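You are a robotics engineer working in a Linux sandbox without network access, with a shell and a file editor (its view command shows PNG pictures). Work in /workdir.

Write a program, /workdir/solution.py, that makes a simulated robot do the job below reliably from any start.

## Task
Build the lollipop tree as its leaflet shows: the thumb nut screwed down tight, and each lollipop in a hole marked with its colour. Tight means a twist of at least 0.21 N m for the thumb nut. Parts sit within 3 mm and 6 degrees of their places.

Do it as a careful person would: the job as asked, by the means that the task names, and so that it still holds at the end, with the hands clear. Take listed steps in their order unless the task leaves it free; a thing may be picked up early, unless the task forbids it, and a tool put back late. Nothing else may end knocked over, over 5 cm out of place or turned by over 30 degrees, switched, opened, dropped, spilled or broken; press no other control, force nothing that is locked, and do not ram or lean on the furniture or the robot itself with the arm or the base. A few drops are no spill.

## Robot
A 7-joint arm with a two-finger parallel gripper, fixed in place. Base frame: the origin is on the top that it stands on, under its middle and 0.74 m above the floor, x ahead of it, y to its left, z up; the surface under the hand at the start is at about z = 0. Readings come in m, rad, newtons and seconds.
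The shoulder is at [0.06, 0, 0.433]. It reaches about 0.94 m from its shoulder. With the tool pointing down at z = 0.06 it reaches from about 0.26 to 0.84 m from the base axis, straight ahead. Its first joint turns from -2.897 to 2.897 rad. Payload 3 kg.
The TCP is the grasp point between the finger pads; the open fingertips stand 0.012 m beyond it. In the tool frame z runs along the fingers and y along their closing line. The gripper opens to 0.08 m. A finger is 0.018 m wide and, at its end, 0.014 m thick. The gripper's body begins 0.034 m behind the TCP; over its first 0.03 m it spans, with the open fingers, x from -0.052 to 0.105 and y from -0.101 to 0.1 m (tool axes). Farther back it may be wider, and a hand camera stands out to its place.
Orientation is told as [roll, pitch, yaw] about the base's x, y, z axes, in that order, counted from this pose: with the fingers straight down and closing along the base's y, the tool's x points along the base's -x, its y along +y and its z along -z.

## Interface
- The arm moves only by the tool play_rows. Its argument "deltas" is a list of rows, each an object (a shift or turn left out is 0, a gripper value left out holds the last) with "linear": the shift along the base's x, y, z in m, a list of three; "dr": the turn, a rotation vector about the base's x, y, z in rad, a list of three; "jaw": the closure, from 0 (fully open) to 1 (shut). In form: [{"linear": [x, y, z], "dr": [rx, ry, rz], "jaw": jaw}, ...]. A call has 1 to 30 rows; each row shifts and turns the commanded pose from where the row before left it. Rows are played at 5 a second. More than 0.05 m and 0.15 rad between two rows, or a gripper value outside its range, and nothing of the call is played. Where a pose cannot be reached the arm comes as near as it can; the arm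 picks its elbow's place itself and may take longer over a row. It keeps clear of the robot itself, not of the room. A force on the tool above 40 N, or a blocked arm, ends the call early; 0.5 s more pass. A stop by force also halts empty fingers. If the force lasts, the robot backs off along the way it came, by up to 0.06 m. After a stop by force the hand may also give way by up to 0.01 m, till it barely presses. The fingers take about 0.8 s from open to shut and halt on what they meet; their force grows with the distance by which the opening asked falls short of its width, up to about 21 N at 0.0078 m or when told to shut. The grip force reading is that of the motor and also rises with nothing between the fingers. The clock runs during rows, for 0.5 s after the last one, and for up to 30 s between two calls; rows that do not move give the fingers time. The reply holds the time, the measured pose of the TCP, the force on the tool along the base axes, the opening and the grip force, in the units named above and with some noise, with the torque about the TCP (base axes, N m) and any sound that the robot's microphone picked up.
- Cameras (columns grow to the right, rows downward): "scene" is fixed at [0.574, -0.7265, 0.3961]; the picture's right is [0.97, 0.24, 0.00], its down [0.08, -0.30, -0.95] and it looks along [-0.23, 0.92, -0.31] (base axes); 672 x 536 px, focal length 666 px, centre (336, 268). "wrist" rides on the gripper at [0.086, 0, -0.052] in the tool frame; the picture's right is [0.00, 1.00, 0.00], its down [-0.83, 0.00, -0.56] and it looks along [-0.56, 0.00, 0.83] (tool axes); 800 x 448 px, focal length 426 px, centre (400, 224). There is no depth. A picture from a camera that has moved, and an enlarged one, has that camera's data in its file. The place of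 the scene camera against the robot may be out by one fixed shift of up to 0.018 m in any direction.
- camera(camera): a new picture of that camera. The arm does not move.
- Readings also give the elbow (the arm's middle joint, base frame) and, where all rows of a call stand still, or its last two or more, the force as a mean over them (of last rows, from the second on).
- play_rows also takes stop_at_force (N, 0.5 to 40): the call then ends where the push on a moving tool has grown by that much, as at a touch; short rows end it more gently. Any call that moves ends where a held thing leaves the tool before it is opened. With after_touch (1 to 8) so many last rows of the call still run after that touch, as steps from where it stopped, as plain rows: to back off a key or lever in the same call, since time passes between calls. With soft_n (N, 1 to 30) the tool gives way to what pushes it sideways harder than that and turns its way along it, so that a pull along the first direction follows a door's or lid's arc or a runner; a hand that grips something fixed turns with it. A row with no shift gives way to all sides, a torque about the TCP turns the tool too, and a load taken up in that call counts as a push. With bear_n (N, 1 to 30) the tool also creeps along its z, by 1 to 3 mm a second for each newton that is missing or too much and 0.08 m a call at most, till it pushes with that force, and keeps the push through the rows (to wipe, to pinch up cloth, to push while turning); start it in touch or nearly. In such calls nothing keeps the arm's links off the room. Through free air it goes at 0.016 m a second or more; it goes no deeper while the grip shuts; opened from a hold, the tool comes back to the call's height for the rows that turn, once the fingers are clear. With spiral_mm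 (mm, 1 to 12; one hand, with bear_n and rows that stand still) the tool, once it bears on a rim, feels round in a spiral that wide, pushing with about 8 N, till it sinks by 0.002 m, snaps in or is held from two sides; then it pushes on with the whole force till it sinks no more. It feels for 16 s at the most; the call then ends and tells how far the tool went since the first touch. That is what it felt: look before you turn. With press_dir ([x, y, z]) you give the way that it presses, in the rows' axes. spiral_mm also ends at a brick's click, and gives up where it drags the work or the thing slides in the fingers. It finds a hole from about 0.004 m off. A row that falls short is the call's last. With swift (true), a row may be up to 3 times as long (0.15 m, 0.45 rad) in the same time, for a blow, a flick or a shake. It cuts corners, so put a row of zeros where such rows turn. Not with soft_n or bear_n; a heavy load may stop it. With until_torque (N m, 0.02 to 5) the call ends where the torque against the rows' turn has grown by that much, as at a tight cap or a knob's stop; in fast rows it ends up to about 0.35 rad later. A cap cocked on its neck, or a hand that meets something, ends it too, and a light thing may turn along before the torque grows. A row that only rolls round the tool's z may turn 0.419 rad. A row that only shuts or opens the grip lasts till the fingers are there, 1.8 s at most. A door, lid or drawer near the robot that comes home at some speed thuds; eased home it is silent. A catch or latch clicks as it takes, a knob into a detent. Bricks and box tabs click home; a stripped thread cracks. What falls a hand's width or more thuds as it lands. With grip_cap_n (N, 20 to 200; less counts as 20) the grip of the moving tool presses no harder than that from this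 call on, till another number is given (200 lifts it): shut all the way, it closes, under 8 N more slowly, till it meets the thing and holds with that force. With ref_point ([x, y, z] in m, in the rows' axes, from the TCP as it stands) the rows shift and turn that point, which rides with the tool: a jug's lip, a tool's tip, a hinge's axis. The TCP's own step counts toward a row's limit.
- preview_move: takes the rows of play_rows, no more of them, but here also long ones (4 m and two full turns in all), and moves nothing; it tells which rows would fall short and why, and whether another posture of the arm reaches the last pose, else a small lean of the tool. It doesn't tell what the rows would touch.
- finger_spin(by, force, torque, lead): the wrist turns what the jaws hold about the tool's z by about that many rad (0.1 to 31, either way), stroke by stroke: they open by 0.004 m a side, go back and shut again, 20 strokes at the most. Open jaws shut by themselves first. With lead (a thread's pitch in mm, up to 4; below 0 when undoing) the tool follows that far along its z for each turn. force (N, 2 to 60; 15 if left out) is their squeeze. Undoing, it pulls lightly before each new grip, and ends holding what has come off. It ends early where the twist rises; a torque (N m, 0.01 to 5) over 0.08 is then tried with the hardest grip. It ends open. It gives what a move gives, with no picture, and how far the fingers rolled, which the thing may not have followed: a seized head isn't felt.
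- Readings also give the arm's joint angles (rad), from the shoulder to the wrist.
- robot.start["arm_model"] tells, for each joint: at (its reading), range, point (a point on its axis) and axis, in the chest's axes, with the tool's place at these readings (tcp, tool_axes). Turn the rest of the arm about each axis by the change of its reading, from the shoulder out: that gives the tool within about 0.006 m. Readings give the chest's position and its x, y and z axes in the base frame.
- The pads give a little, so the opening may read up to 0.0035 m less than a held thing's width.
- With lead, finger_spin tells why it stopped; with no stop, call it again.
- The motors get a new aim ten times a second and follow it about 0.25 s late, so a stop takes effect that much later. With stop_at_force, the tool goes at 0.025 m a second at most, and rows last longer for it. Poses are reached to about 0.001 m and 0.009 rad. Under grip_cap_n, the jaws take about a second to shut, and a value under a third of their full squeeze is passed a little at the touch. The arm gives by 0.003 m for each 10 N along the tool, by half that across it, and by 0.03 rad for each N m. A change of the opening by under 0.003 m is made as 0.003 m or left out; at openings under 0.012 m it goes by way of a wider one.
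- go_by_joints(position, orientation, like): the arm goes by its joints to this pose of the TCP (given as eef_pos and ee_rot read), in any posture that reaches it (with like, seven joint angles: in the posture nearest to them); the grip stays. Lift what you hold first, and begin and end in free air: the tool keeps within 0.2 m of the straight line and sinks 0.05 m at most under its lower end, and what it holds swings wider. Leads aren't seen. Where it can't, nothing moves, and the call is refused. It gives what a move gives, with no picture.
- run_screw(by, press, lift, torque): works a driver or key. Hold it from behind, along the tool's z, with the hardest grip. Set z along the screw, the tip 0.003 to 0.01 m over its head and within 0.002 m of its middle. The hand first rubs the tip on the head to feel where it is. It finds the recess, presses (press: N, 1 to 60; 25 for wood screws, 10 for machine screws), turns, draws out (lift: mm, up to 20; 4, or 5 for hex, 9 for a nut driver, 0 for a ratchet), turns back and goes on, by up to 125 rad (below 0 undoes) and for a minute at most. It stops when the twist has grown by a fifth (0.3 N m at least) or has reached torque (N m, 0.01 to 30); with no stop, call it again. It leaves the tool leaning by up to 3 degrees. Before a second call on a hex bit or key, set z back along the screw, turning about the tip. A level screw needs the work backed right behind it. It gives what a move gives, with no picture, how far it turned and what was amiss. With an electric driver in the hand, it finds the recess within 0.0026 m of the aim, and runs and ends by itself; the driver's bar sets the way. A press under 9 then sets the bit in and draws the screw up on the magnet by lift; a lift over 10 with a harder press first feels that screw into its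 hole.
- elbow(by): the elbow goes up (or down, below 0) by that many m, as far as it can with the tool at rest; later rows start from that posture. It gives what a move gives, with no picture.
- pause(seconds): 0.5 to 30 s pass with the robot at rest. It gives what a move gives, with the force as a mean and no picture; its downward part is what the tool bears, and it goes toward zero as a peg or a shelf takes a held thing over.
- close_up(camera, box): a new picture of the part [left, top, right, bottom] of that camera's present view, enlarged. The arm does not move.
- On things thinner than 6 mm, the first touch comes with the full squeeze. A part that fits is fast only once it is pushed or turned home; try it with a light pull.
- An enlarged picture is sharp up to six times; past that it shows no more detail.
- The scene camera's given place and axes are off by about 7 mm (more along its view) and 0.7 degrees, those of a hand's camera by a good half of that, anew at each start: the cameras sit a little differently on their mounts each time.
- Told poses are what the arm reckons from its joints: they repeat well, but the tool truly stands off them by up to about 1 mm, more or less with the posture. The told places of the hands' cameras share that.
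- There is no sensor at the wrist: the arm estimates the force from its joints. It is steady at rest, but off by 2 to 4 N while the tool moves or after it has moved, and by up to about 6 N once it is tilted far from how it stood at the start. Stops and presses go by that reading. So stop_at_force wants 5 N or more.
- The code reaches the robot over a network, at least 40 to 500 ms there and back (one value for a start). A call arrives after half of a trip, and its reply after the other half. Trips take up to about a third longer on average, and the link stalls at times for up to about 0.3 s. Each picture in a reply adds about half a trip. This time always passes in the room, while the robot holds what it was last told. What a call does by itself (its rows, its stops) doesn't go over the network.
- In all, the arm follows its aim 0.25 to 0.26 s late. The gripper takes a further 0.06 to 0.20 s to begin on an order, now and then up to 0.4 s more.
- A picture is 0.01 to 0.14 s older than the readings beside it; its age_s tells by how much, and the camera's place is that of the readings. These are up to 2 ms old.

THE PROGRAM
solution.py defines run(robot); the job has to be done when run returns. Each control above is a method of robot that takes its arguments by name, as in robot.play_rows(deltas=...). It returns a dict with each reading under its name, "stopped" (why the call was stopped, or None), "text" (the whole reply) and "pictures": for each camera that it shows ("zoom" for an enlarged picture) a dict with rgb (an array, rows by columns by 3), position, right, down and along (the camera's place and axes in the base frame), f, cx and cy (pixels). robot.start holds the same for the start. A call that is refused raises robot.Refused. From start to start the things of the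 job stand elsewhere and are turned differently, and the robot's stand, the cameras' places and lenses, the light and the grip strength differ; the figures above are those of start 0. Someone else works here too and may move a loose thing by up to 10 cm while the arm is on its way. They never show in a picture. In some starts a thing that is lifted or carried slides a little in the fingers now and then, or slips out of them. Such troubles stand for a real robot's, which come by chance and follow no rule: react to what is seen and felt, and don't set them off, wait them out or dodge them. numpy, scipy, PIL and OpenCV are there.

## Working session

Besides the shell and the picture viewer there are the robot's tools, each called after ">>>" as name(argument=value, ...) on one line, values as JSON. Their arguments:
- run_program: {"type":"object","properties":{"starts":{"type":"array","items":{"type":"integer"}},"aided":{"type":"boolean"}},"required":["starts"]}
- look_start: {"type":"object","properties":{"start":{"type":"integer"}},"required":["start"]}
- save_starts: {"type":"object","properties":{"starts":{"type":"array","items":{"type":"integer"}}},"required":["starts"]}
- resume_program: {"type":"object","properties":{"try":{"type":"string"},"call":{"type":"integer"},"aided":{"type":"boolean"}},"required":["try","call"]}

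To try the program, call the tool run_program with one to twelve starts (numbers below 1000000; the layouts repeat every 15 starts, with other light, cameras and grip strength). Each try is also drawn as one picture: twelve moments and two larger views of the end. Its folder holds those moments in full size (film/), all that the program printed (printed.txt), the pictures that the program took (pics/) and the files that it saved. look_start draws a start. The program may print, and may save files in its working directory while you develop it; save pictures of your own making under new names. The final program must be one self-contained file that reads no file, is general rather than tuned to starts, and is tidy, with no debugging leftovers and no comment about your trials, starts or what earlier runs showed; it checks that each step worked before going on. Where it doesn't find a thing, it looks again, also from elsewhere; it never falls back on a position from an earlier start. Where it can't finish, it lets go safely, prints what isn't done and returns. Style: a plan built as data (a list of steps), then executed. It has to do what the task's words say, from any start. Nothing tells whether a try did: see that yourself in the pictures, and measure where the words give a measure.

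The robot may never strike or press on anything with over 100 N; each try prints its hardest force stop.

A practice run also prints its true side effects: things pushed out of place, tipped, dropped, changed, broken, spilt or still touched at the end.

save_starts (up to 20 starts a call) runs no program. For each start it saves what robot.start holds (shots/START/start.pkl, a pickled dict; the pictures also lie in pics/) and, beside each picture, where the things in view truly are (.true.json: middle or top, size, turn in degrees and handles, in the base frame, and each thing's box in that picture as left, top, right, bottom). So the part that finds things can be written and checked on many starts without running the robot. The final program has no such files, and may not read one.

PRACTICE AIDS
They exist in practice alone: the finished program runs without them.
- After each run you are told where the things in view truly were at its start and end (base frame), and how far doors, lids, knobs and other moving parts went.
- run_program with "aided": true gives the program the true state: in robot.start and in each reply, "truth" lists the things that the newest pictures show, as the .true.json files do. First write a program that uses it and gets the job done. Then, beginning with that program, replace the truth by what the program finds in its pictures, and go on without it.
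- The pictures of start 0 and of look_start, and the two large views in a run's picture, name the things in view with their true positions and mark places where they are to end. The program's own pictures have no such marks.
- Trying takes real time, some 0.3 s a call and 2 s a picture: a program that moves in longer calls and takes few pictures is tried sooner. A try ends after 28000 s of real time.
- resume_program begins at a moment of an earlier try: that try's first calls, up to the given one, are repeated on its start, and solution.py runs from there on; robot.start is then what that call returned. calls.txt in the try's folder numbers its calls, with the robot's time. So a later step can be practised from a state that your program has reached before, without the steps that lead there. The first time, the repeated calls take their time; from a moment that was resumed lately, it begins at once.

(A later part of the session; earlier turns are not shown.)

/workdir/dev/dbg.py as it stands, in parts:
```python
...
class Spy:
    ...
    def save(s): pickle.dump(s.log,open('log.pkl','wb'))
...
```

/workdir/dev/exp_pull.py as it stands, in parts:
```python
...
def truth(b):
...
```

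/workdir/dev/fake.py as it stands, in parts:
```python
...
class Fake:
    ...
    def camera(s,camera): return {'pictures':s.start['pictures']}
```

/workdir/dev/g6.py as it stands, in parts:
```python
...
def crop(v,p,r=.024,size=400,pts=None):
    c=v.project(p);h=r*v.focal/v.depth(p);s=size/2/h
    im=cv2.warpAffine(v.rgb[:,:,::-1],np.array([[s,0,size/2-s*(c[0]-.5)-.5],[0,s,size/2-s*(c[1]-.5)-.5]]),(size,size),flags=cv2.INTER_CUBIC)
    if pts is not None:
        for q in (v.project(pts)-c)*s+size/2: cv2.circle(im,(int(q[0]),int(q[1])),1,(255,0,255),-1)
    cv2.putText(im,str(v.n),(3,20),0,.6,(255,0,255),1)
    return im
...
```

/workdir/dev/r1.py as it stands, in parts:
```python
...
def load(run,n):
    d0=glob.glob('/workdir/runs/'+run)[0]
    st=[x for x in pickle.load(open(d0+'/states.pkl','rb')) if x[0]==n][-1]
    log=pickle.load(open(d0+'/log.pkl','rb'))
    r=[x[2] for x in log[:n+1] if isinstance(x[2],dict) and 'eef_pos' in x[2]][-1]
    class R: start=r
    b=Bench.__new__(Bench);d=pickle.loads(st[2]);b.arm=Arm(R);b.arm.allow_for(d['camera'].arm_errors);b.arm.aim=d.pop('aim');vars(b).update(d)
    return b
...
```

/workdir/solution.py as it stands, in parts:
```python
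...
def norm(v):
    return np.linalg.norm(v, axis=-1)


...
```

```bash
mkdir -p /workdir/dev/final && cd /workdir/dev/final && cat > ends.txt <<'EOF'
156|0.318,-0.319,-92|0.319,-0.319,178|0.318,-0.319,89|r 0.322,-0.244;y 0.263,-0.374;r 0.314,-0.397;y 0.268,-0.262;r 0.398,-0.323;y 0.375,-0.266;r 0.24,-0.318;y 0.373,-0.376;g 0.344,-0.347;g 0.29,-0.294;g 0.289,-0.348;g 0.345,-0.294
157|0.454,0.09,53|0.453,0.09,144|0.454,0.09,-36|r 0.501,0.152;y 0.532,0.1;r 0.391,0.138;y 0.441,0.166;r 0.407,0.026;y 0.463,0.014;r 0.517,0.044;y 0.375,0.078;g 0.461,0.053;g 0.494,0.095;g 0.418,0.084;g 0.449,0.13
158|0.407,-0.031,-51|0.407,-0.031,-51|0.408,-0.031,129|r 0.36,0.031;y 0.33,-0.024;r 0.345,-0.081;y 0.4,-0.107;r 0.469,0.018;y 0.414,0.048;r 0.457,-0.093;y 0.483,-0.039;g 0.444,-0.033;g 0.414,0.007;g 0.371,-0.028;g 0.404,-0.071
159|0.346,-0.263,81|0.346,-0.262,171|0.346,-0.262,81|r 0.424,-0.276;y 0.391,-0.327;r 0.334,-0.341;y 0.282,-0.309;r 0.272,-0.249;y 0.3,-0.199;r 0.358,-0.189;y 0.41,-0.216;g 0.369,-0.296;g 0.379,-0.24;g 0.313,-0.286;g 0.324,-0.232
160|0.441,0.014,-48|0.441,0.014,-138|0.441,0.014,42|r 0.5,0.067;y 0.365,0.018;r 0.387,0.072;y 0.52,0.009;r 0.384,-0.036;y 0.438,-0.062;r 0.491,-0.041;y 0.443,0.093;g 0.481,0.011;g 0.441,-0.026;g 0.445,0.054;g 0.406,0.017
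161|0.329,-0.332,-77|0.329,-0.332,-77|0.329,-0.332,-78|r 0.406,-0.316;y 0.394,-0.373;r 0.313,-0.258;y 0.288,-0.4;r 0.252,-0.348;y 0.261,-0.291;r 0.346,-0.407;y 0.367,-0.267;g 0.352,-0.299;g 0.309,-0.365;g 0.363,-0.354;g 0.299,-0.313
162|0.375,-0.222,-99|0.375,-0.222,171|0.375,-0.222,-9|r 0.297,-0.21;y 0.421,-0.286;r 0.363,-0.301;y 0.44,-0.176;r 0.451,-0.234;y 0.33,-0.157;r 0.388,-0.144;y 0.311,-0.268;g 0.345,-0.244;g 0.353,-0.193;g 0.399,-0.255;g 0.408,-0.198
163|0.447,0.012,-60|0.446,0.013,-150|0.446,0.013,121|r 0.379,-0.024;y 0.52,-0.009;r 0.512,0.052;y 0.428,-0.061;r 0.409,0.08;y 0.465,0.089;r 0.487,-0.055;y 0.372,0.032;g 0.438,-0.026;g 0.485,0.003;g 0.458,0.051;g 0.412,0.021
164|0.436,0.021,-33|0.436,0.021,147|0.436,0.021,-123|r 0.369,0.064;y 0.359,0.007;r 0.503,-0.021;y 0.513,0.039;r 0.393,-0.046;y 0.42,0.098;r 0.477,0.088;y 0.452,-0.056;g 0.401,0.012;g 0.475,0.029;g 0.428,0.06;g 0.444,-0.015
165|0.361,0.169,-48|0.361,0.17,-138|0.361,0.169,132|r 0.418,0.219;y 0.364,0.249;r 0.415,0.112;y 0.439,0.164;r 0.309,0.225;y 0.359,0.092;r 0.304,0.116;y 0.282,0.175;g 0.365,0.209;g 0.323,0.173;g 0.401,0.167;g 0.359,0.129
166|0.28,-0.324,-87|0.281,-0.324,-177|0.281,-0.324,-87|r 0.201,-0.33;y 0.228,-0.383;r 0.278,-0.245;y 0.334,-0.266;r 0.357,-0.32;y 0.221,-0.272;r 0.284,-0.403;y 0.339,-0.377;g 0.308,-0.294;g 0.255,-0.354;g 0.252,-0.301;g 0.311,-0.348
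167|0.304,-0.28,-107|0.304,-0.281,-107|0.304,-0.281,163|r 0.283,-0.355;y 0.372,-0.242;r 0.228,-0.258;y 0.234,-0.318;r 0.328,-0.205;y 0.267,-0.21;r 0.379,-0.304;y 0.34,-0.35;g 0.34,-0.264;g 0.287,-0.244;g 0.27,-0.301;g 0.323,-0.317
EOF
grep -n -A8 "^TIERS\|^class TierKind" /workdir/solution.py | head -50
cat > chk.py <<'EOF'
import numpy as np,sys
for line in open('ends.txt'):
    s,f,L,S,ls=line.strip().split('|')
    L=np.array(L.split(','),float);S=np.array(S.split(','),float)
    out=[];used=set()
    for e in ls.split(';'):
        c,p=e.split(' ');p=np.array(p.split(','),float)
        T,R,a0={'r':(L,RL,0),'y':(L,RL,45),'g':(S,RS,45)}[c] if 0 else {'r':(L,float(sys.argv[1]),0),'y':(L,float(sys.argv[1]),45),'g':(S,float(sys.argv[2]),45)}[c]
        a=np.radians(T[2]+a0+90*np.arange(4));h=T[:2]+R*np.c_[np.cos(a),np.sin(a)]
        d=np.linalg.norm(h-p,axis=1);used.add((c,d.argmin()));out.append(d.min()*1000)
    print(s,len(used),'holes; offsets mm',np.round(out,1),'max',round(max(out),1))
EOF
cd /workdir/runs/055_start167; grep -n finger_spin calls.txt
```

```text
49:class TierKind:
50-    radius: float
51-    height: float
52-    hub: float
53-    ring: float
54-    seat: float
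55-    marks: tuple  # colour and angle from a flat of the square bore
56-
57-
--
59:TIERS = {
60-    "large tier": TierKind(0.09, 0.06, 0.017, 0.077, 0.035,
61-                           tuple(("yellow" if k % 2 else "red", k * np.pi / 4) for k in range(8))),
62-    "small tier": TierKind(0.05, 0.05, 0.016, 0.038, 0.095,
63-                           tuple(("green", k * np.pi / 4) for k in (1, 3, 5, 7))),
64-}
65-
66-
67-# ---------------------------------------------------------------- small geometry
192:192 389.5 s finger_spin
196:196 453.5 s finger_spin
200:200 490.8 s finger_spin
204:204 501.9 s finger_spin
208:208 517.8 s finger_spin
```

```bash
cd /workdir && python3 - <<'EOF'
from PIL import Image, ImageDraw
import glob,json
ds=sorted(glob.glob('runs/054_start*')+glob.glob('runs/055_start*'))
W=Image.new('RGB',(1600,1200))
for k,d in enumerate(ds):
    im=Image.open(d+'/film.png')
    p=im.crop((0,600,640,1000)).resize((400,250))
    q=im.crop((640,600,1280,1000))
    W.paste(p,((k%4)*400,(k//4)*400))
    ImageDraw.Draw(W).text(((k%4)*400+5,(k//4)*400+5),d[-3:],fill='yellow')
print([ (d[-3:],sorted(glob.glob(d+'/film/*'))[-3:]) for d in ds[:1]])
EOF
```

```text
[('156', ['runs/054_start156/film/09_891s.png', 'runs/054_start156/film/10_995s.png', 'runs/054_start156/film/11_1130s.png'])]
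```

```bash
cd /workdir/dev/final && python3 chk.py 0.077 0.038; cd /workdir/runs/055_start167; sed -n 186,235p calls.txt | awk '{printf "%s:%s:%s ", $1,$2,$4}'; cd /workdir; python3 - <<'EOF'
from PIL import Image, ImageDraw
import glob
ds=sorted(glob.glob('runs/054_start*')+glob.glob('runs/055_start*'))
W=Image.new('RGB',(1600,960))
for k,d in enumerate(ds):
    f=sorted(glob.glob(d+'/film/*'))[-1]
    im=Image.open(f).convert('RGB').resize((400,320))
    W.paste(im,((k%4)*400,(k//4)*320))
    ImageDraw.Draw(W).text(((k%4)*400+5,(k//4)*320+5),d[-3:],fill='yellow')
W.save('dev/final/ends.png')
EOF
```

```text
156 12 holes; offsets mm [2.  2.5 2.5 1.7 2.4 0.6 2.7 1.6 0.8 2.8 3.1 1.4] max 3.1
157 12 holes; offsets mm [2.8 3.6 2.8 0.1 1.9 2.  1.9 1.9 1.2 2.6 1.5 2.6] max 3.6
158 12 holes; offsets mm [2.6 1.1 2.7 1.2 2.2 2.6 2.7 0.6 2.7 2.  1.3 2.2] max 2.7
159 12 holes; offsets mm [2.8 2.7 2.9 2.4 2.3 1.  3.1 1.9 3.3 2.3 2.8 0.8] max 3.3
160 12 holes; offsets mm [2.3 0.9 2.6 2.3 1.5 1.4 2.7 2.9 2.3 2.9 2.9 3.1] max 3.1
161 12 holes; offsets mm [2.4 0.4 1.7 2.7 2.4 2.7 0.3 2.8 2.6 1.3 2.5 2.5] max 2.8
162 12 holes; offsets mm [1.9 1.9 2.9 2.8 0.1 2.7 2.2 1.9 0.8 1.8 2.8 2.8] max 2.9
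163 12 holes; offsets mm [1.5 2.1 0.8 2.  1.5 1.9 2.8 1.  2.4 2.3 3.  3.1] max 3.1
164 12 holes; offsets mm [2.6 2.6 2.4 2.6 2.6 1.7 2.6 1.7 2.4 1.8 1.8 1.2] max 2.6
165 12 holes; offsets mm [2.5 2.3 2.6 2.3 2.3 2.3 2.5 2.3 2.9 2.  2.1 2.1] max 2.9
166 12 holes; offsets mm [3.7 2.3 2.3 1.7 0.9 2.8 2.3 1.7 2.4 1.9 2.5 2.3] max 3.7
167 12 holes; offsets mm [1.6 2.9 2.4 2.2 2.8 3.1 1.4 1.  2.6 3.5 2.2 2.7] max 3.5
186:329.7:go_by_joints 187:329.8:camera 188:331.4:play_rows 189:333.6:play_rows 190:334.4:play_rows 191:335.2:play_rows 192:389.5:finger_spin 193:390.8:play_rows 194:394.6:play_rows 195:398.4:play_rows 196:453.5:finger_spin 197:454.8:play_rows 198:458.6:play_rows 199:462.4:play_rows 200:490.8:finger_spin 201:491.6:play_rows 202:494.6:play_rows 203:497.7:play_rows 204:501.9:finger_spin 205:502.9:play_rows 206:503.6:play_rows 207:504.4:play_rows 208:517.8:finger_spin 209:519.1:play_rows 210:520.5:play_rows 211:520.6:camera 212:523.9:play_rows 213:526.0:go_by_joints 214:528.1:go_by_joints 215:528.2:camera 216:531.6:play_rows 217:532.8:play_rows 218:534.4:play_rows 219:534.5:camera 220:538.3:go_by_joints 221:540.2:go_by_joints 222:542.0:go_by_joints 223:543.0:go_by_joints 224:543.1:camera 225:544.5:play_rows 226:544.6:camera 227:545.7:play_rows 228:550.3:play_rows 229:551.3:play_rows 230:554.9:play_rows 231:555.0:camera 232:557.2:play_rows 233:558.7:go_by_joints 234:560.9:go_by_joints 235:563.0:go_by_joints 
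```

View /workdir/dev/final/ends.png

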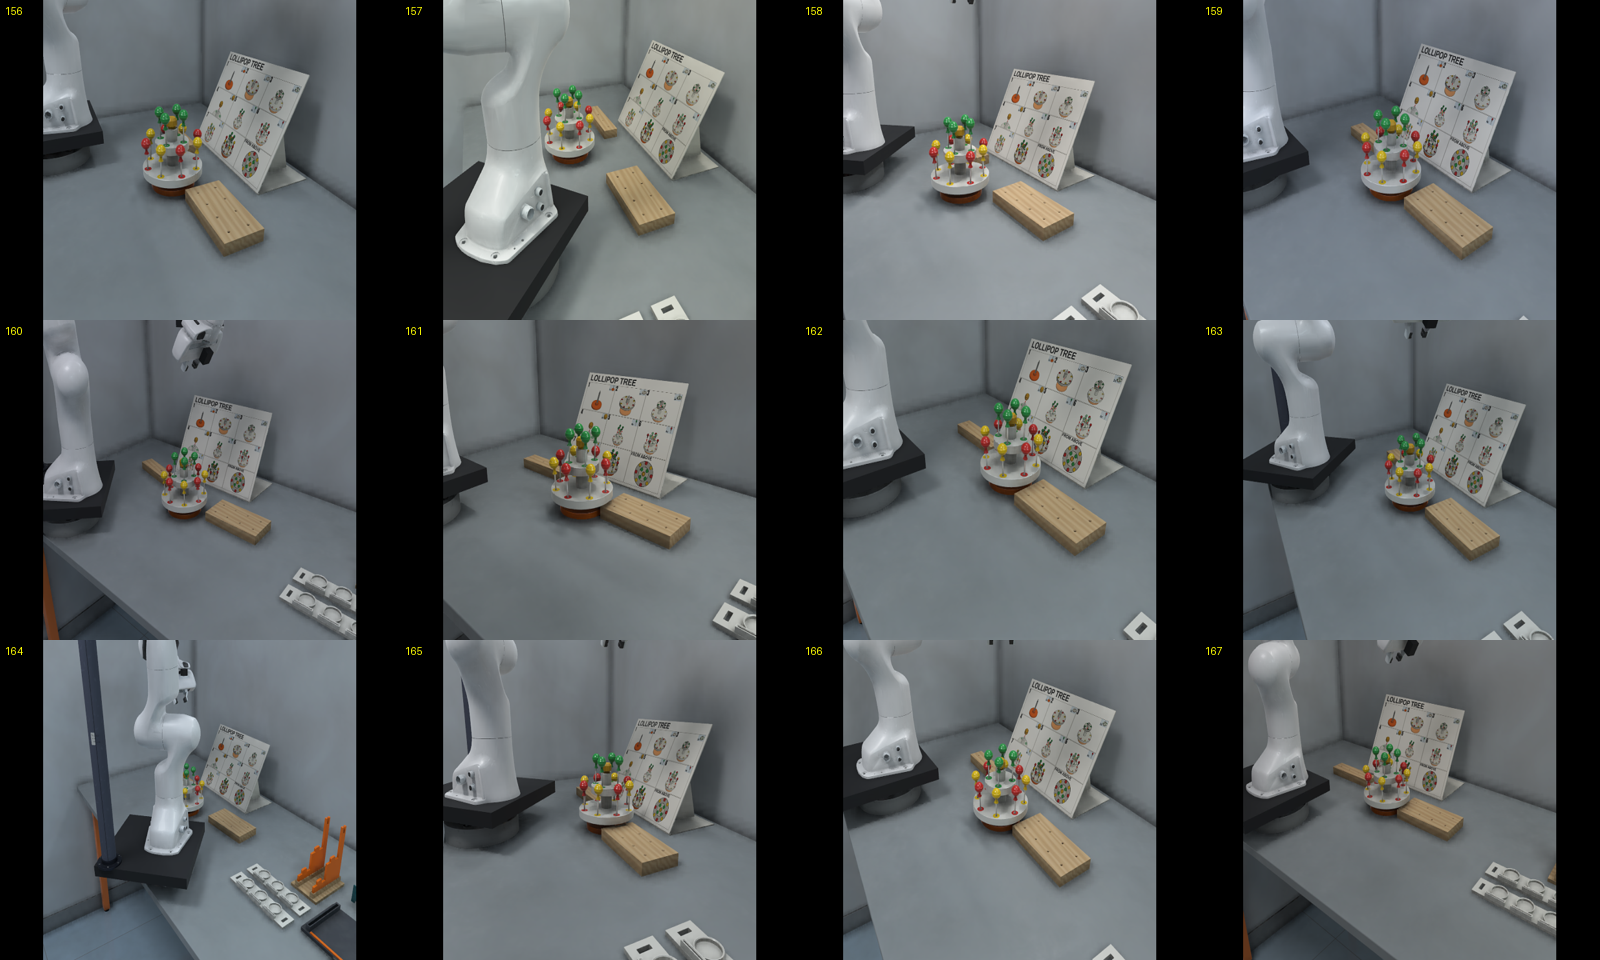

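```bash
cd /workdir && cp solution.py dev/good_055.py && cat > solution.py <<'EOF'
import json
def run(robot):
    print(robot.start["text"][:900])
    t = robot.camera(camera="wrist").get("truth")
    json.dump([robot.start.get("truth"), t, robot.camera(camera="scene").get("truth")], open("truth.json", "w"), default=str)
EOF
tail -3 runs/055_start166/calls.txt; ls shots | head -3; head -c 700 $(ls shots/*/pics/*.true.json | head -1)
```

```text
563 1140.0 s camera
564 1143.0 s go_by_joints
565 1143.1 s camera
0
1
10
{"time_s": 0.0, "things": [{"name": "lollipop tree foot", "centre": [0.272, 0.173, 0.079], "size": [0.132, 0.132, 0.158], "yaw": -45.0, "tilt": 0, "foot_top_z": [0.0, 0.158], "box": [242, 209, 329, 327]}, {"name": "large tier", "centre": [0.064, 0.315, 0.03], "size": [0.18, 0.18, 0.06], "yaw": -45.0, "tilt": 0, "foot_top_z": [0.0, 0.06], "box": [173, 246, 251, 288]}, {"name": "small tier", "centre": [0.203, -0.059, 0.025], "size": [0.1, 0.1, 0.05], "yaw": -157.0, "tilt": 0, "foot_top_z": [0.0, 0.05], "box": [129, 333, 214, 396]}, {"name": "red lollipop", "centre": [0.632, -0.08, 0.008], "size": [0.027, 0.027, 0.094], "yaw": 28.0, "tilt": 82, "foot_top_z": [-0.014, 0.031], "box": [524, 404, 5
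```

>>> resume_program(try="055_start166", call=564, aided=true)

```text
start 166: the program ran to its end; ended at 1143 s after 2 calls; force stops 0; side effects: none; picture: runs/056_start166/film.png
truly, at the start (base frame, m): lollipop tree foot middle [0.224, -0.268, 0.079], turned -80.0 degrees; large tier middle [0.24, -0.068, 0.03], turned -96.0 degrees; small tier middle [0.037, -0.453, 0.025], turned -178.0 degrees; red lollipop middle [0.245, -0.441, 0.008], turned -35.0 degrees; yellow lollipop middle [0.422, 0.085, 0.008], turned 103.0 degrees; red lollipop middle [0.399, -0.356, 0.008], turned -11.0 degrees; yellow lollipop middle [0.112, -0.628, 0.009], turned -14.0 degrees; red lollipop middle [0.391, -0.222, 0.008], turned 94.0 degrees; yellow lollipop middle [0.424, -0.617, 0.008], turned -67.0 degrees; red lollipop middle [0.509, 0.051, 0.008], turned 54.0 degrees; yellow lollipop middle [0.241, -0.716, 0.008], turned -111.0 degrees; green lollipop middle [0.182, -0.548, 0.008], turned -48.0 degrees; green lollipop middle [0.507, -0.523, 0.009], turned 12.0 degrees; green lollipop middle [0.248, -0.336, 0.008], turned 87.0 degrees; green lollipop middle [0.287, 0.086, 0.009], turned 158.0 degrees; thumb nut middle [0.187, -0.433, 0.013], turned 22.0 degrees
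truly, at the end (base frame, m): lollipop tree foot middle [0.28, -0.324, 0.079], turned -87.0 degrees; large tier middle [0.281, -0.324, 0.065], turned -177.0 degrees; small tier middle [0.281, -0.324, 0.12], turned -87.0 degrees; red lollipop middle [0.201, -0.33, 0.085], turned -72.0 degrees; yellow lollipop middle [0.228, -0.383, 0.085], turned -127.0 degrees; red lollipop middle [0.278, -0.245, 0.085], turned 90.0 degrees; yellow lollipop middle [0.334, -0.266, 0.085], turned 29.0 degrees; red lollipop middle [0.357, -0.32, 0.085], turned -8.0 degrees; yellow lollipop middle [0.221, -0.272, 0.085], turned -180.0 degrees; red lollipop middle [0.284, -0.403, 0.085], turned -120.0 degrees; yellow lollipop middle [0.339, -0.377, 0.085], turned -53.0 degrees; green lollipop middle [0.308, -0.294, 0.145], turned 29.0 degrees; green lollipop middle [0.255, -0.354, 0.145], turned -114.0 degrees; green lollipop middle [0.252, -0.301, 0.145], turned 149.0 degrees; green lollipop middle [0.311, -0.348, 0.145], turned 23.0 degrees; thumb nut middle [0.28, -0.324, 0.158], turned 93.0 degrees
clock: 1143.0
eef_pos: [0.2604, -0.3608, 0.4483]
ee_rot: [0.0, 0.601, -2.082]
ft_force: [-1.0, 0.3, 0.0]
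moment: [-0.09, -0.25, 0.11]
finger_gap: 0.0417
grip_force: 0.1
joint angles: [-1.292, -0.176, 0.021, 2.222, 0.426, 1.541, 0.7]
elbow: [0.069, -0.0239, 0.7589]
chest position: [0.0, -0.0, 0.4329]
chest axes: [[1.0, 0.0, 0.0], [0.0, 1.0, 0.0], [0.0, 0.0, 1.0]]
```

>>> resume_program(try="055_start167", call=204, aided=true)

```text
start 167: the program ran to its end; ended at 502 s after 2 calls; force stops 1, the hardest at 40 N; side effects: none; picture: runs/057_start167/film.png
truly, at the start (base frame, m): lollipop tree foot middle [0.282, -0.205, 0.079], turned -92.0 degrees; large tier middle [0.243, 0.0, 0.03], turned -86.0 degrees; small tier middle [0.068, -0.19, 0.025], turned 150.0 degrees; red lollipop middle [0.491, -0.568, 0.008], turned -101.0 degrees; yellow lollipop middle [0.376, 0.188, 0.009], turned 62.0 degrees; red lollipop middle [0.05, -0.489, 0.008], turned -78.0 degrees; yellow lollipop middle [0.124, -0.342, 0.008], turned -39.0 degrees; red lollipop middle [0.313, -0.316, 0.008], turned 49.0 degrees; yellow lollipop middle [0.19, -0.341, 0.008], turned -47.0 degrees; red lollipop middle [0.447, 0.074, 0.008], turned 36.0 degrees; yellow lollipop middle [0.35, -0.66, 0.008], turned 179.0 degrees; green lollipop middle [0.177, -0.473, 0.008], turned 24.0 degrees; green lollipop middle [0.259, -0.402, 0.009], turned 52.0 degrees; green lollipop middle [0.431, -0.444, 0.009], turned -83.0 degrees; green lollipop middle [0.417, -0.219, 0.009], turned 146.0 degrees; thumb nut middle [0.022, -0.323, 0.013], turned 121.0 degrees
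truly, at the end (base frame, m): lollipop tree foot middle [0.304, -0.28, 0.079], turned -107.0 degrees; large tier middle [0.304, -0.281, 0.065], turned -107.0 degrees; small tier middle [0.304, -0.281, 0.12], turned 163.0 degrees; red lollipop middle [0.491, -0.568, 0.008], turned -101.0 degrees; yellow lollipop middle [0.376, 0.188, 0.009], turned 62.0 degrees; red lollipop middle [0.05, -0.489, 0.008], turned -78.0 degrees; yellow lollipop middle [0.124, -0.342, 0.008], turned -39.0 degrees; red lollipop middle [0.14, -0.575, 0.009], turned 32.0 degrees; yellow lollipop middle [0.04, -0.625, 0.009], turned -119.0 degrees; red lollipop middle [0.447, 0.074, 0.008], turned 36.0 degrees; yellow lollipop middle [0.35, -0.66, 0.008], turned 179.0 degrees; green lollipop middle [0.177, -0.473, 0.008], turned 24.0 degrees; green lollipop middle [0.047, -0.56, 0.009], turned -48.0 degrees; green lollipop middle [0.241, -0.671, 0.009], turned 71.0 degrees; green lollipop middle [0.102, -0.414, 0.009], turned 136.0 degrees; thumb nut middle [0.304, -0.28, 0.158], turned -152.0 degrees
clock: 501.9
eef_pos: [0.3035, -0.2814, 0.1622]
ee_rot: [0.0, -0.002, 0.784]
ft_force: [0.8, 2.4, -1.3]
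mean force: [-0.36, 2.06, 1.01]
moment: [-0.21, 0.16, -0.04]
finger_gap: 0.0432
grip_force: 0.1
joint angles: [-0.817, 0.162, -0.033, 2.794, 0.035, 0.185, -1.667]
elbow: [0.1491, -0.0981, 0.7311]
chest position: [-0.0001, -0.0001, 0.4329]
chest axes: [[1.0, 0.0, 0.0], [0.0, 1.0, 0.0], [0.0, 0.0, 1.0]]
stops so far: 1, the hardest at 40 N
stopped: the force on the tool passed its limit at 40 N (the readings are from after the stop); the commanded pose is now the measured one
fingers rolled: 0.017
strokes: 1
```

```bash
cd /workdir && python3 - <<'EOF'
import json,glob
for d in ('056_start166',):
    f=glob.glob(f'runs/{d}/**/truth.json',recursive=True)[0]
    T=json.load(open(f))
    for t in T[:2]:
        th=t['things'] if isinstance(t,dict) else t
        for x in th or []: print({k:v for k,v in x.items() if k not in('box','size')})
        print()
EOF
cd dev; sed -n 1,40p j4.py; python3 j4.py 49 | head -70
```

```text
{'name': 'lollipop tree foot', 'centre': [0.28, -0.324, 0.079], 'yaw': -87.0, 'tilt': 0, 'foot_top_z': [0.0, 0.158]}
{'name': 'large tier', 'centre': [0.281, -0.324, 0.065], 'yaw': -177.0, 'tilt': 0, 'foot_top_z': [0.035, 0.095]}
{'name': 'small tier', 'centre': [0.281, -0.324, 0.12], 'yaw': -87.0, 'tilt': 0, 'foot_top_z': [0.095, 0.145]}
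{'name': 'red lollipop', 'centre': [0.201, -0.33, 0.085], 'yaw': -72.0, 'tilt': 4, 'foot_top_z': [0.037, 0.133]}
{'name': 'yellow lollipop', 'centre': [0.228, -0.383, 0.085], 'yaw': -127.0, 'tilt': 3, 'foot_top_z': [0.037, 0.133]}
{'name': 'red lollipop', 'centre': [0.278, -0.245, 0.085], 'yaw': 90.0, 'tilt': 3, 'foot_top_z': [0.037, 0.133]}
{'name': 'yellow lollipop', 'centre': [0.334, -0.266, 0.085], 'yaw': 29.0, 'tilt': 3, 'foot_top_z': [0.037, 0.133]}
{'name': 'red lollipop', 'centre': [0.357, -0.32, 0.085], 'yaw': -8.0, 'tilt': 0, 'foot_top_z': [0.038, 0.132]}
{'name': 'yellow lollipop', 'centre': [0.221, -0.272, 0.085], 'yaw': -180.0, 'tilt': 3, 'foot_top_z': [0.037, 0.133]}
{'name': 'red lollipop', 'centre': [0.284, -0.403, 0.085], 'yaw': -120.0, 'tilt': 3, 'foot_top_z': [0.037, 0.133]}
{'name': 'yellow lollipop', 'centre': [0.339, -0.377, 0.085], 'yaw': -53.0, 'tilt': 3, 'foot_top_z': [0.037, 0.133]}
{'name': 'green lollipop', 'centre': [0.308, -0.294, 0.145], 'yaw': 29.0, 'tilt': 3, 'foot_top_z': [0.097, 0.193]}
{'name': 'green lollipop', 'centre': [0.255, -0.354, 0.145], 'yaw': -114.0, 'tilt': 3, 'foot_top_z': [0.097, 0.193]}
{'name': 'green lollipop', 'centre': [0.252, -0.301, 0.145], 'yaw': 149.0, 'tilt': 4, 'foot_top_z': [0.097, 0.193]}
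{'name': 'green lollipop', 'centre': [0.311, -0.348, 0.145], 'yaw': 23.0, 'tilt': 3, 'foot_top_z': [0.097, 0.193]}
{'name': 'thumb nut', 'centre': [0.28, -0.324, 0.158], 'yaw': 93.0, 'tilt': 0, 'foot_top_z': [0.145, 0.17]}

{'name': 'lollipop tree foot', 'centre': [0.28, -0.324, 0.079], 'yaw': -87.0, 'tilt': 0, 'foot_top_z': [0.0, 0.158]}
{'name': 'large tier', 'centre': [0.281, -0.324, 0.065], 'yaw': -177.0, 'tilt': 0, 'foot_top_z': [0.035, 0.095]}
{'name': 'small tier', 'centre': [0.281, -0.324, 0.12], 'yaw': -87.0, 'tilt': 0, 'foot_top_z': [0.095, 0.145]}
{'name': 'red lollipop', 'centre': [0.201, -0.33, 0.085], 'yaw': -72.0, 'tilt': 4, 'foot_top_z': [0.037, 0.133]}
{'name': 'yellow lollipop', 'centre': [0.228, -0.383, 0.085], 'yaw': -127.0, 'tilt': 3, 'foot_top_z': [0.037, 0.133]}
{'name': 'red lollipop', 'centre': [0.278, -0.245, 0.085], 'yaw': 90.0, 'tilt': 3, 'foot_top_z': [0.037, 0.133]}
{'name': 'yellow lollipop', 'centre': [0.334, -0.266, 0.085], 'yaw': 29.0, 'tilt': 3, 'foot_top_z': [0.037, 0.133]}
{'name': 'red lollipop', 'centre': [0.357, -0.32, 0.085], 'yaw': -8.0, 'tilt': 0, 'foot_top_z': [0.038, 0.132]}
{'name': 'yellow lollipop', 'centre': [0.221, -0.272, 0.085], 'yaw': -180.0, 'tilt': 3, 'foot_top_z': [0.037, 0.133]}
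{'name': 'red lollipop', 'centre': [0.284, -0.403, 0.085], 'yaw': -120.0, 'tilt': 3, 'foot_top_z': [0.037, 0.133]}
{'name': 'yellow lollipop', 'centre': [0.339, -0.377, 0.085], 'yaw': -53.0, 'tilt': 3, 'foot_top_z': [0.037, 0.133]}
{'name': 'green lollipop', 'centre': [0.308, -0.294, 0.145], 'yaw': 29.0, 'tilt': 3, 'foot_top_z': [0.097, 0.193]}
{'name': 'green lollipop', 'centre': [0.255, -0.354, 0.145], 'yaw': -114.0, 'tilt': 3, 'foot_top_z': [0.097, 0.193]}
{'name': 'green lollipop', 'centre': [0.252, -0.301, 0.145], 'yaw': 149.0, 'tilt': 4, 'foot_top_z': [0.097, 0.193]}
{'name': 'green lollipop', 'centre': [0.311, -0.348, 0.145], 'yaw': 23.0, 'tilt': 3, 'foot_top_z': [0.097, 0.193]}
{'name': 'thumb nut', 'centre': [0.28, -0.324, 0.158], 'yaw': 93.0, 'tilt': 0, 'foot_top_z': [0.145, 0.17]}

import pickle,sys,glob,re,numpy as np
sys.path.insert(0,'/workdir/dev')
import main as M
np.set_printoptions(precision=2,suppress=True,linewidth=200)
for f in sorted(glob.glob('/workdir/runs/0[2-9]*/log.pkl')):
    if int(f.split('/')[3][:3])<int(sys.argv[1]): continue
    log=pickle.load(open(f,'rb'))
    q=np.array(log[0][2]['joint angles']);rows=[]
    for i,(n,k,r) in enumerate(log[:800]):
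        if n=='finger_spin' and isinstance(r,dict):
            rows.append((i,q,np.array(r['joint angles']),re.search(r'rolled: (\S+)',r['text']).group(1),re.search(r'strokes: (\S+)',r['text']).group(1),(r['stopped'] or '')[:9],r['eef_pos'][2]))
        if isinstance(r,dict) and 'joint angles' in r: q=np.array(r['joint angles'])
    if rows:
        print(f.split('/')[3],rows[0][0],rows[0][1],'drift %.2f'%max(np.abs(r[2]-rows[0][1])[:6].max() for r in rows),' '.join('%s/%s%s(%.1f,z%.0f)'%(r[3][:4],r[4],{'the twist':'T','the force':'F!','':''}.get(r[5],r[5]),r[2][6],r[6]*1e3) for r in rows[:7]))
049_start135 221 [ 0.27  0.12  0.25  2.85 -0.16  0.18 -1.6 ] drift 0.88 15.6/6(1.2,z166) 15.6/6(1.1,z165) 6.47/4T(0.6,z164) 0.01/2T(-1.5,z163) 0.01/2T(-1.5,z163) 0.01/2T(-1.5,z162) 0.01/2T(-1.5,z162)
049_start136 250 [-1.16  0.2   0.18  2.7  -0.13  0.25 -1.72] drift 0.87 15.6/6(0.9,z165) 15.6/6(0.9,z161) 6.21/4T(0.2,z159) 0.29/2T(-1.5,z159) 0.36/2T(-1.4,z158) 1.29/2(-0.7,z160) 0.01/2T(-1.7,z159)
049_start137 171 [-1.15  0.14  0.25  2.8  -0.15  0.2  -1.94] drift 0.89 15.6/6(0.7,z168) 15.6/6(0.7,z165) 6.37/4T(0.1,z164) 0.01/2T(-1.9,z163) 0.01/2T(-2.0,z163) 0.01/2T(-2.0,z162) 0.0/2T(-2.0,z162)
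049_start139 262 [-0.05  0.15 -0.02  2.78  0.02  0.21 -2.38] drift 0.40 15.6/6(0.4,z165) 15.6/6(0.5,z161) 6.28/4T(0.0,z160) 0.01/2T(-2.0,z160) 0.14/2T(-1.9,z160) 0.36/2T(-1.8,z160) 0.01/2T(-2.1,z160)
049_start141 181 [-1.22  0.26  0.29  2.59 -0.25  0.31 -1.57] drift 0.98 15.6/6(1.0,z165) 15.6/6(0.9,z162) 6.47/4T(0.3,z160) 0.01/2T(-1.6,z160) 0.01/2T(-1.6,z160) 0.01/2T(-1.7,z160) 0.01/2T(-1.7,z160)
049_start144 230 [-0.91  0.16  0.14  2.75 -0.12  0.23 -1.7 ] drift 0.79 15.6/6(0.9,z165) 15.6/6(0.9,z161) 6.23/4T(0.4,z159) 0.19/2T(-1.5,z159) 0.01/2T(-1.7,z158) 0.01/2T(-1.5,z158) 0.01/2T(-1.7,z158)
```

>>> resume_program(try="055_start167", call=208)

```text
start 167: the program ran to its end; ended at 518 s after 2 calls; force stops 1, the hardest at 40 N; side effects: none; picture: runs/058_start167/film.png
truly, at the start (base frame, m): lollipop tree foot middle [0.282, -0.205, 0.079], turned -92.0 degrees; large tier middle [0.243, 0.0, 0.03], turned -86.0 degrees; small tier middle [0.068, -0.19, 0.025], turned 150.0 degrees; red lollipop middle [0.491, -0.568, 0.008], turned -101.0 degrees; yellow lollipop middle [0.376, 0.188, 0.009], turned 62.0 degrees; red lollipop middle [0.05, -0.489, 0.008], turned -78.0 degrees; yellow lollipop middle [0.124, -0.342, 0.008], turned -39.0 degrees; red lollipop middle [0.313, -0.316, 0.008], turned 49.0 degrees; yellow lollipop middle [0.19, -0.341, 0.008], turned -47.0 degrees; red lollipop middle [0.447, 0.074, 0.008], turned 36.0 degrees; yellow lollipop middle [0.35, -0.66, 0.008], turned 179.0 degrees; green lollipop middle [0.177, -0.473, 0.008], turned 24.0 degrees; green lollipop middle [0.259, -0.402, 0.009], turned 52.0 degrees; green lollipop middle [0.431, -0.444, 0.009], turned -83.0 degrees; green lollipop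 middle [0.417, -0.219, 0.009], turned 146.0 degrees; thumb nut middle [0.022, -0.323, 0.013], turned 121.0 degrees
truly, at the end (base frame, m): lollipop tree foot middle [0.304, -0.28, 0.079], turned -107.0 degrees; large tier middle [0.304, -0.281, 0.065], turned -107.0 degrees; small tier middle [0.304, -0.281, 0.12], turned 163.0 degrees; red lollipop middle [0.491, -0.568, 0.008], turned -101.0 degrees; yellow lollipop middle [0.376, 0.188, 0.009], turned 62.0 degrees; red lollipop middle [0.05, -0.489, 0.008], turned -78.0 degrees; yellow lollipop middle [0.124, -0.342, 0.008], turned -39.0 degrees; red lollipop middle [0.14, -0.575, 0.009], turned 32.0 degrees; yellow lollipop middle [0.04, -0.625, 0.009], turned -119.0 degrees; red lollipop middle [0.447, 0.074, 0.008], turned 36.0 degrees; yellow lollipop middle [0.35, -0.66, 0.008], turned 179.0 degrees; green lollipop middle [0.177, -0.473, 0.008], turned 24.0 degrees; green lollipop middle [0.047, -0.56, 0.009], turned -48.0 degrees; green lollipop middle [0.241, -0.671, 0.009], turned 71.0 degrees; green lollipop middle [0.102, -0.414, 0.009], turned 136.0 degrees; thumb nut middle [0.304, -0.28, 0.158], turned -159.0 degrees
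clock: 517.8
eef_pos: [0.3037, -0.2813, 0.1614]
ee_rot: [0.0, -0.002, 0.67]
ft_force: [-0.3, 1.7, -1.9]
mean force: [-0.22, 1.67, -1.87]
moment: [-0.26, 0.02, -0.11]
finger_gap: 0.0471
grip_force: 0.1
joint angles: [-0.794, 0.166, -0.051, 2.794, 0.054, 0.183, -1.567]
elbow: [0.1511, -0.0981, 0.7311]
chest position: [-0.0001, -0.0001, 0.4329]
chest axes: [[1.0, 0.0, 0.0], [0.0, 1.0, 0.0], [0.0, 0.0, 1.0]]
stops so far: 1, the hardest at 40 N
fingers rolled: 0.017
strokes: 2
stopped: the twist at the wrist rose to the torque asked for
```

```bash
cd /workdir && cp dev/good_055.py solution.py && sed -n 1,66p solution.py; python3 - <<'EOF'
from PIL import Image
import glob
f=sorted(glob.glob('runs/055_start162/film/*'))[0]
im=Image.open(f);print(im.size)
w,h=im.size
im.crop((int(w*.52),int(h*.03),int(w*.95),int(h*.62))).resize((1000,1100),Image.LANCZOS).save('dev/final/leaf.png')
EOF
ls dev/*.png | head -40
```

```text
"""Builds the lollipop tree: two tiers on the post, the thumb nut, then twelve lollipops."""
from collections import Counter
from contextlib import contextmanager, suppress
from dataclasses import dataclass, field, replace
from functools import lru_cache, partial
from itertools import islice, pairwise, product
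from typing import Callable

import cv2
import numpy as np
from scipy.spatial.transform import Rotation

UP = np.array([0.0, 0.0, 1.0])
rad = np.radians


class Trouble(Exception):
    """An attempt did not work out."""


class NoWay(Trouble):
    """No free way was found for a move."""


def need(means, what):
    if not means:
        raise NoWay(f"there is no way to {what}")
    return means


# ---------------------------------------------------------------- the kit (metres)

FOOT_RADIUS, FOOT_THICKNESS, COLLAR_RADIUS, COLLAR_TOP = 0.066, 0.016, 0.022, 0.035
POST_SIDE, POST_SHOULDER, STUD_TOP = 0.014, 0.141, 0.158
DISC_THICKNESS, MARK_RADIUS = 0.0195, 0.010
NUT_RADIUS, NUT_MIDDLE, NUT_SEAT = 0.0165, 0.013, 0.145
BORE_RADIUS, THREAD_LENGTH, THREAD_PITCH_MM = 0.004, 0.0075, 1.25
NUT_PROFILE = (0.011, 0.0), (0.0156, 0.007), (0.0156, 0.0201), (0.0108, 0.0252)
HEAD_RADIUS, BELT_RADIUS, STICK_RADIUS, STICK_REACH = 0.0127, 0.0134, 0.0019, 0.0805
HEAD_HEIGHT, HOLE_DEPTH, TWIST = 0.0129, 0.016, ((0.003, 0.0175), (0.0062, 0.0255))
BLOCK_LENGTH, BLOCK_HEIGHT, BLOCK_PITCH = 0.22, 0.028, 0.055
BLOCK_WIDTHS = {"wide block": 0.11, "long block": 0.055}
SHEET_WIDTH, SHEET_LENGTH, SHEET_SLOPE, SHEET_DEPTH = 0.42, 0.297, rad(62), 0.195
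BENCH_SIDE = 0.58
SHEET_ROWS, SHEET_COLUMNS = (0.0, 0.008, 0.094, 0.181, 0.268, 0.297), (-0.21, -0.2, -0.067, 0.067, 0.2, 0.21)


@dataclass(frozen=True)
class TierKind:
    radius: float
    height: float
    hub: float
    ring: float
    seat: float
    marks: tuple  # colour and angle from a flat of the square bore


LOLLIPOP_COLOURS = ("green", "red", "yellow")
TIERS = {
    "large tier": TierKind(0.09, 0.06, 0.017, 0.077, 0.035,
                           tuple(("yellow" if k % 2 else "red", k * np.pi / 4) for k in range(8))),
    "small tier": TierKind(0.05, 0.05, 0.016, 0.038, 0.095,
                           tuple(("green", k * np.pi / 4) for k in (1, 3, 5, 7))),
}


(640, 400)
dev/m_scene0.png
dev/m_scene1.png
dev/m_scene2.png
dev/m_wrist0.png
dev/m_wrist1.png
dev/m_wrist2.png
dev/maps.png
dev/t.png
dev/t2.png
dev/t3.png
```

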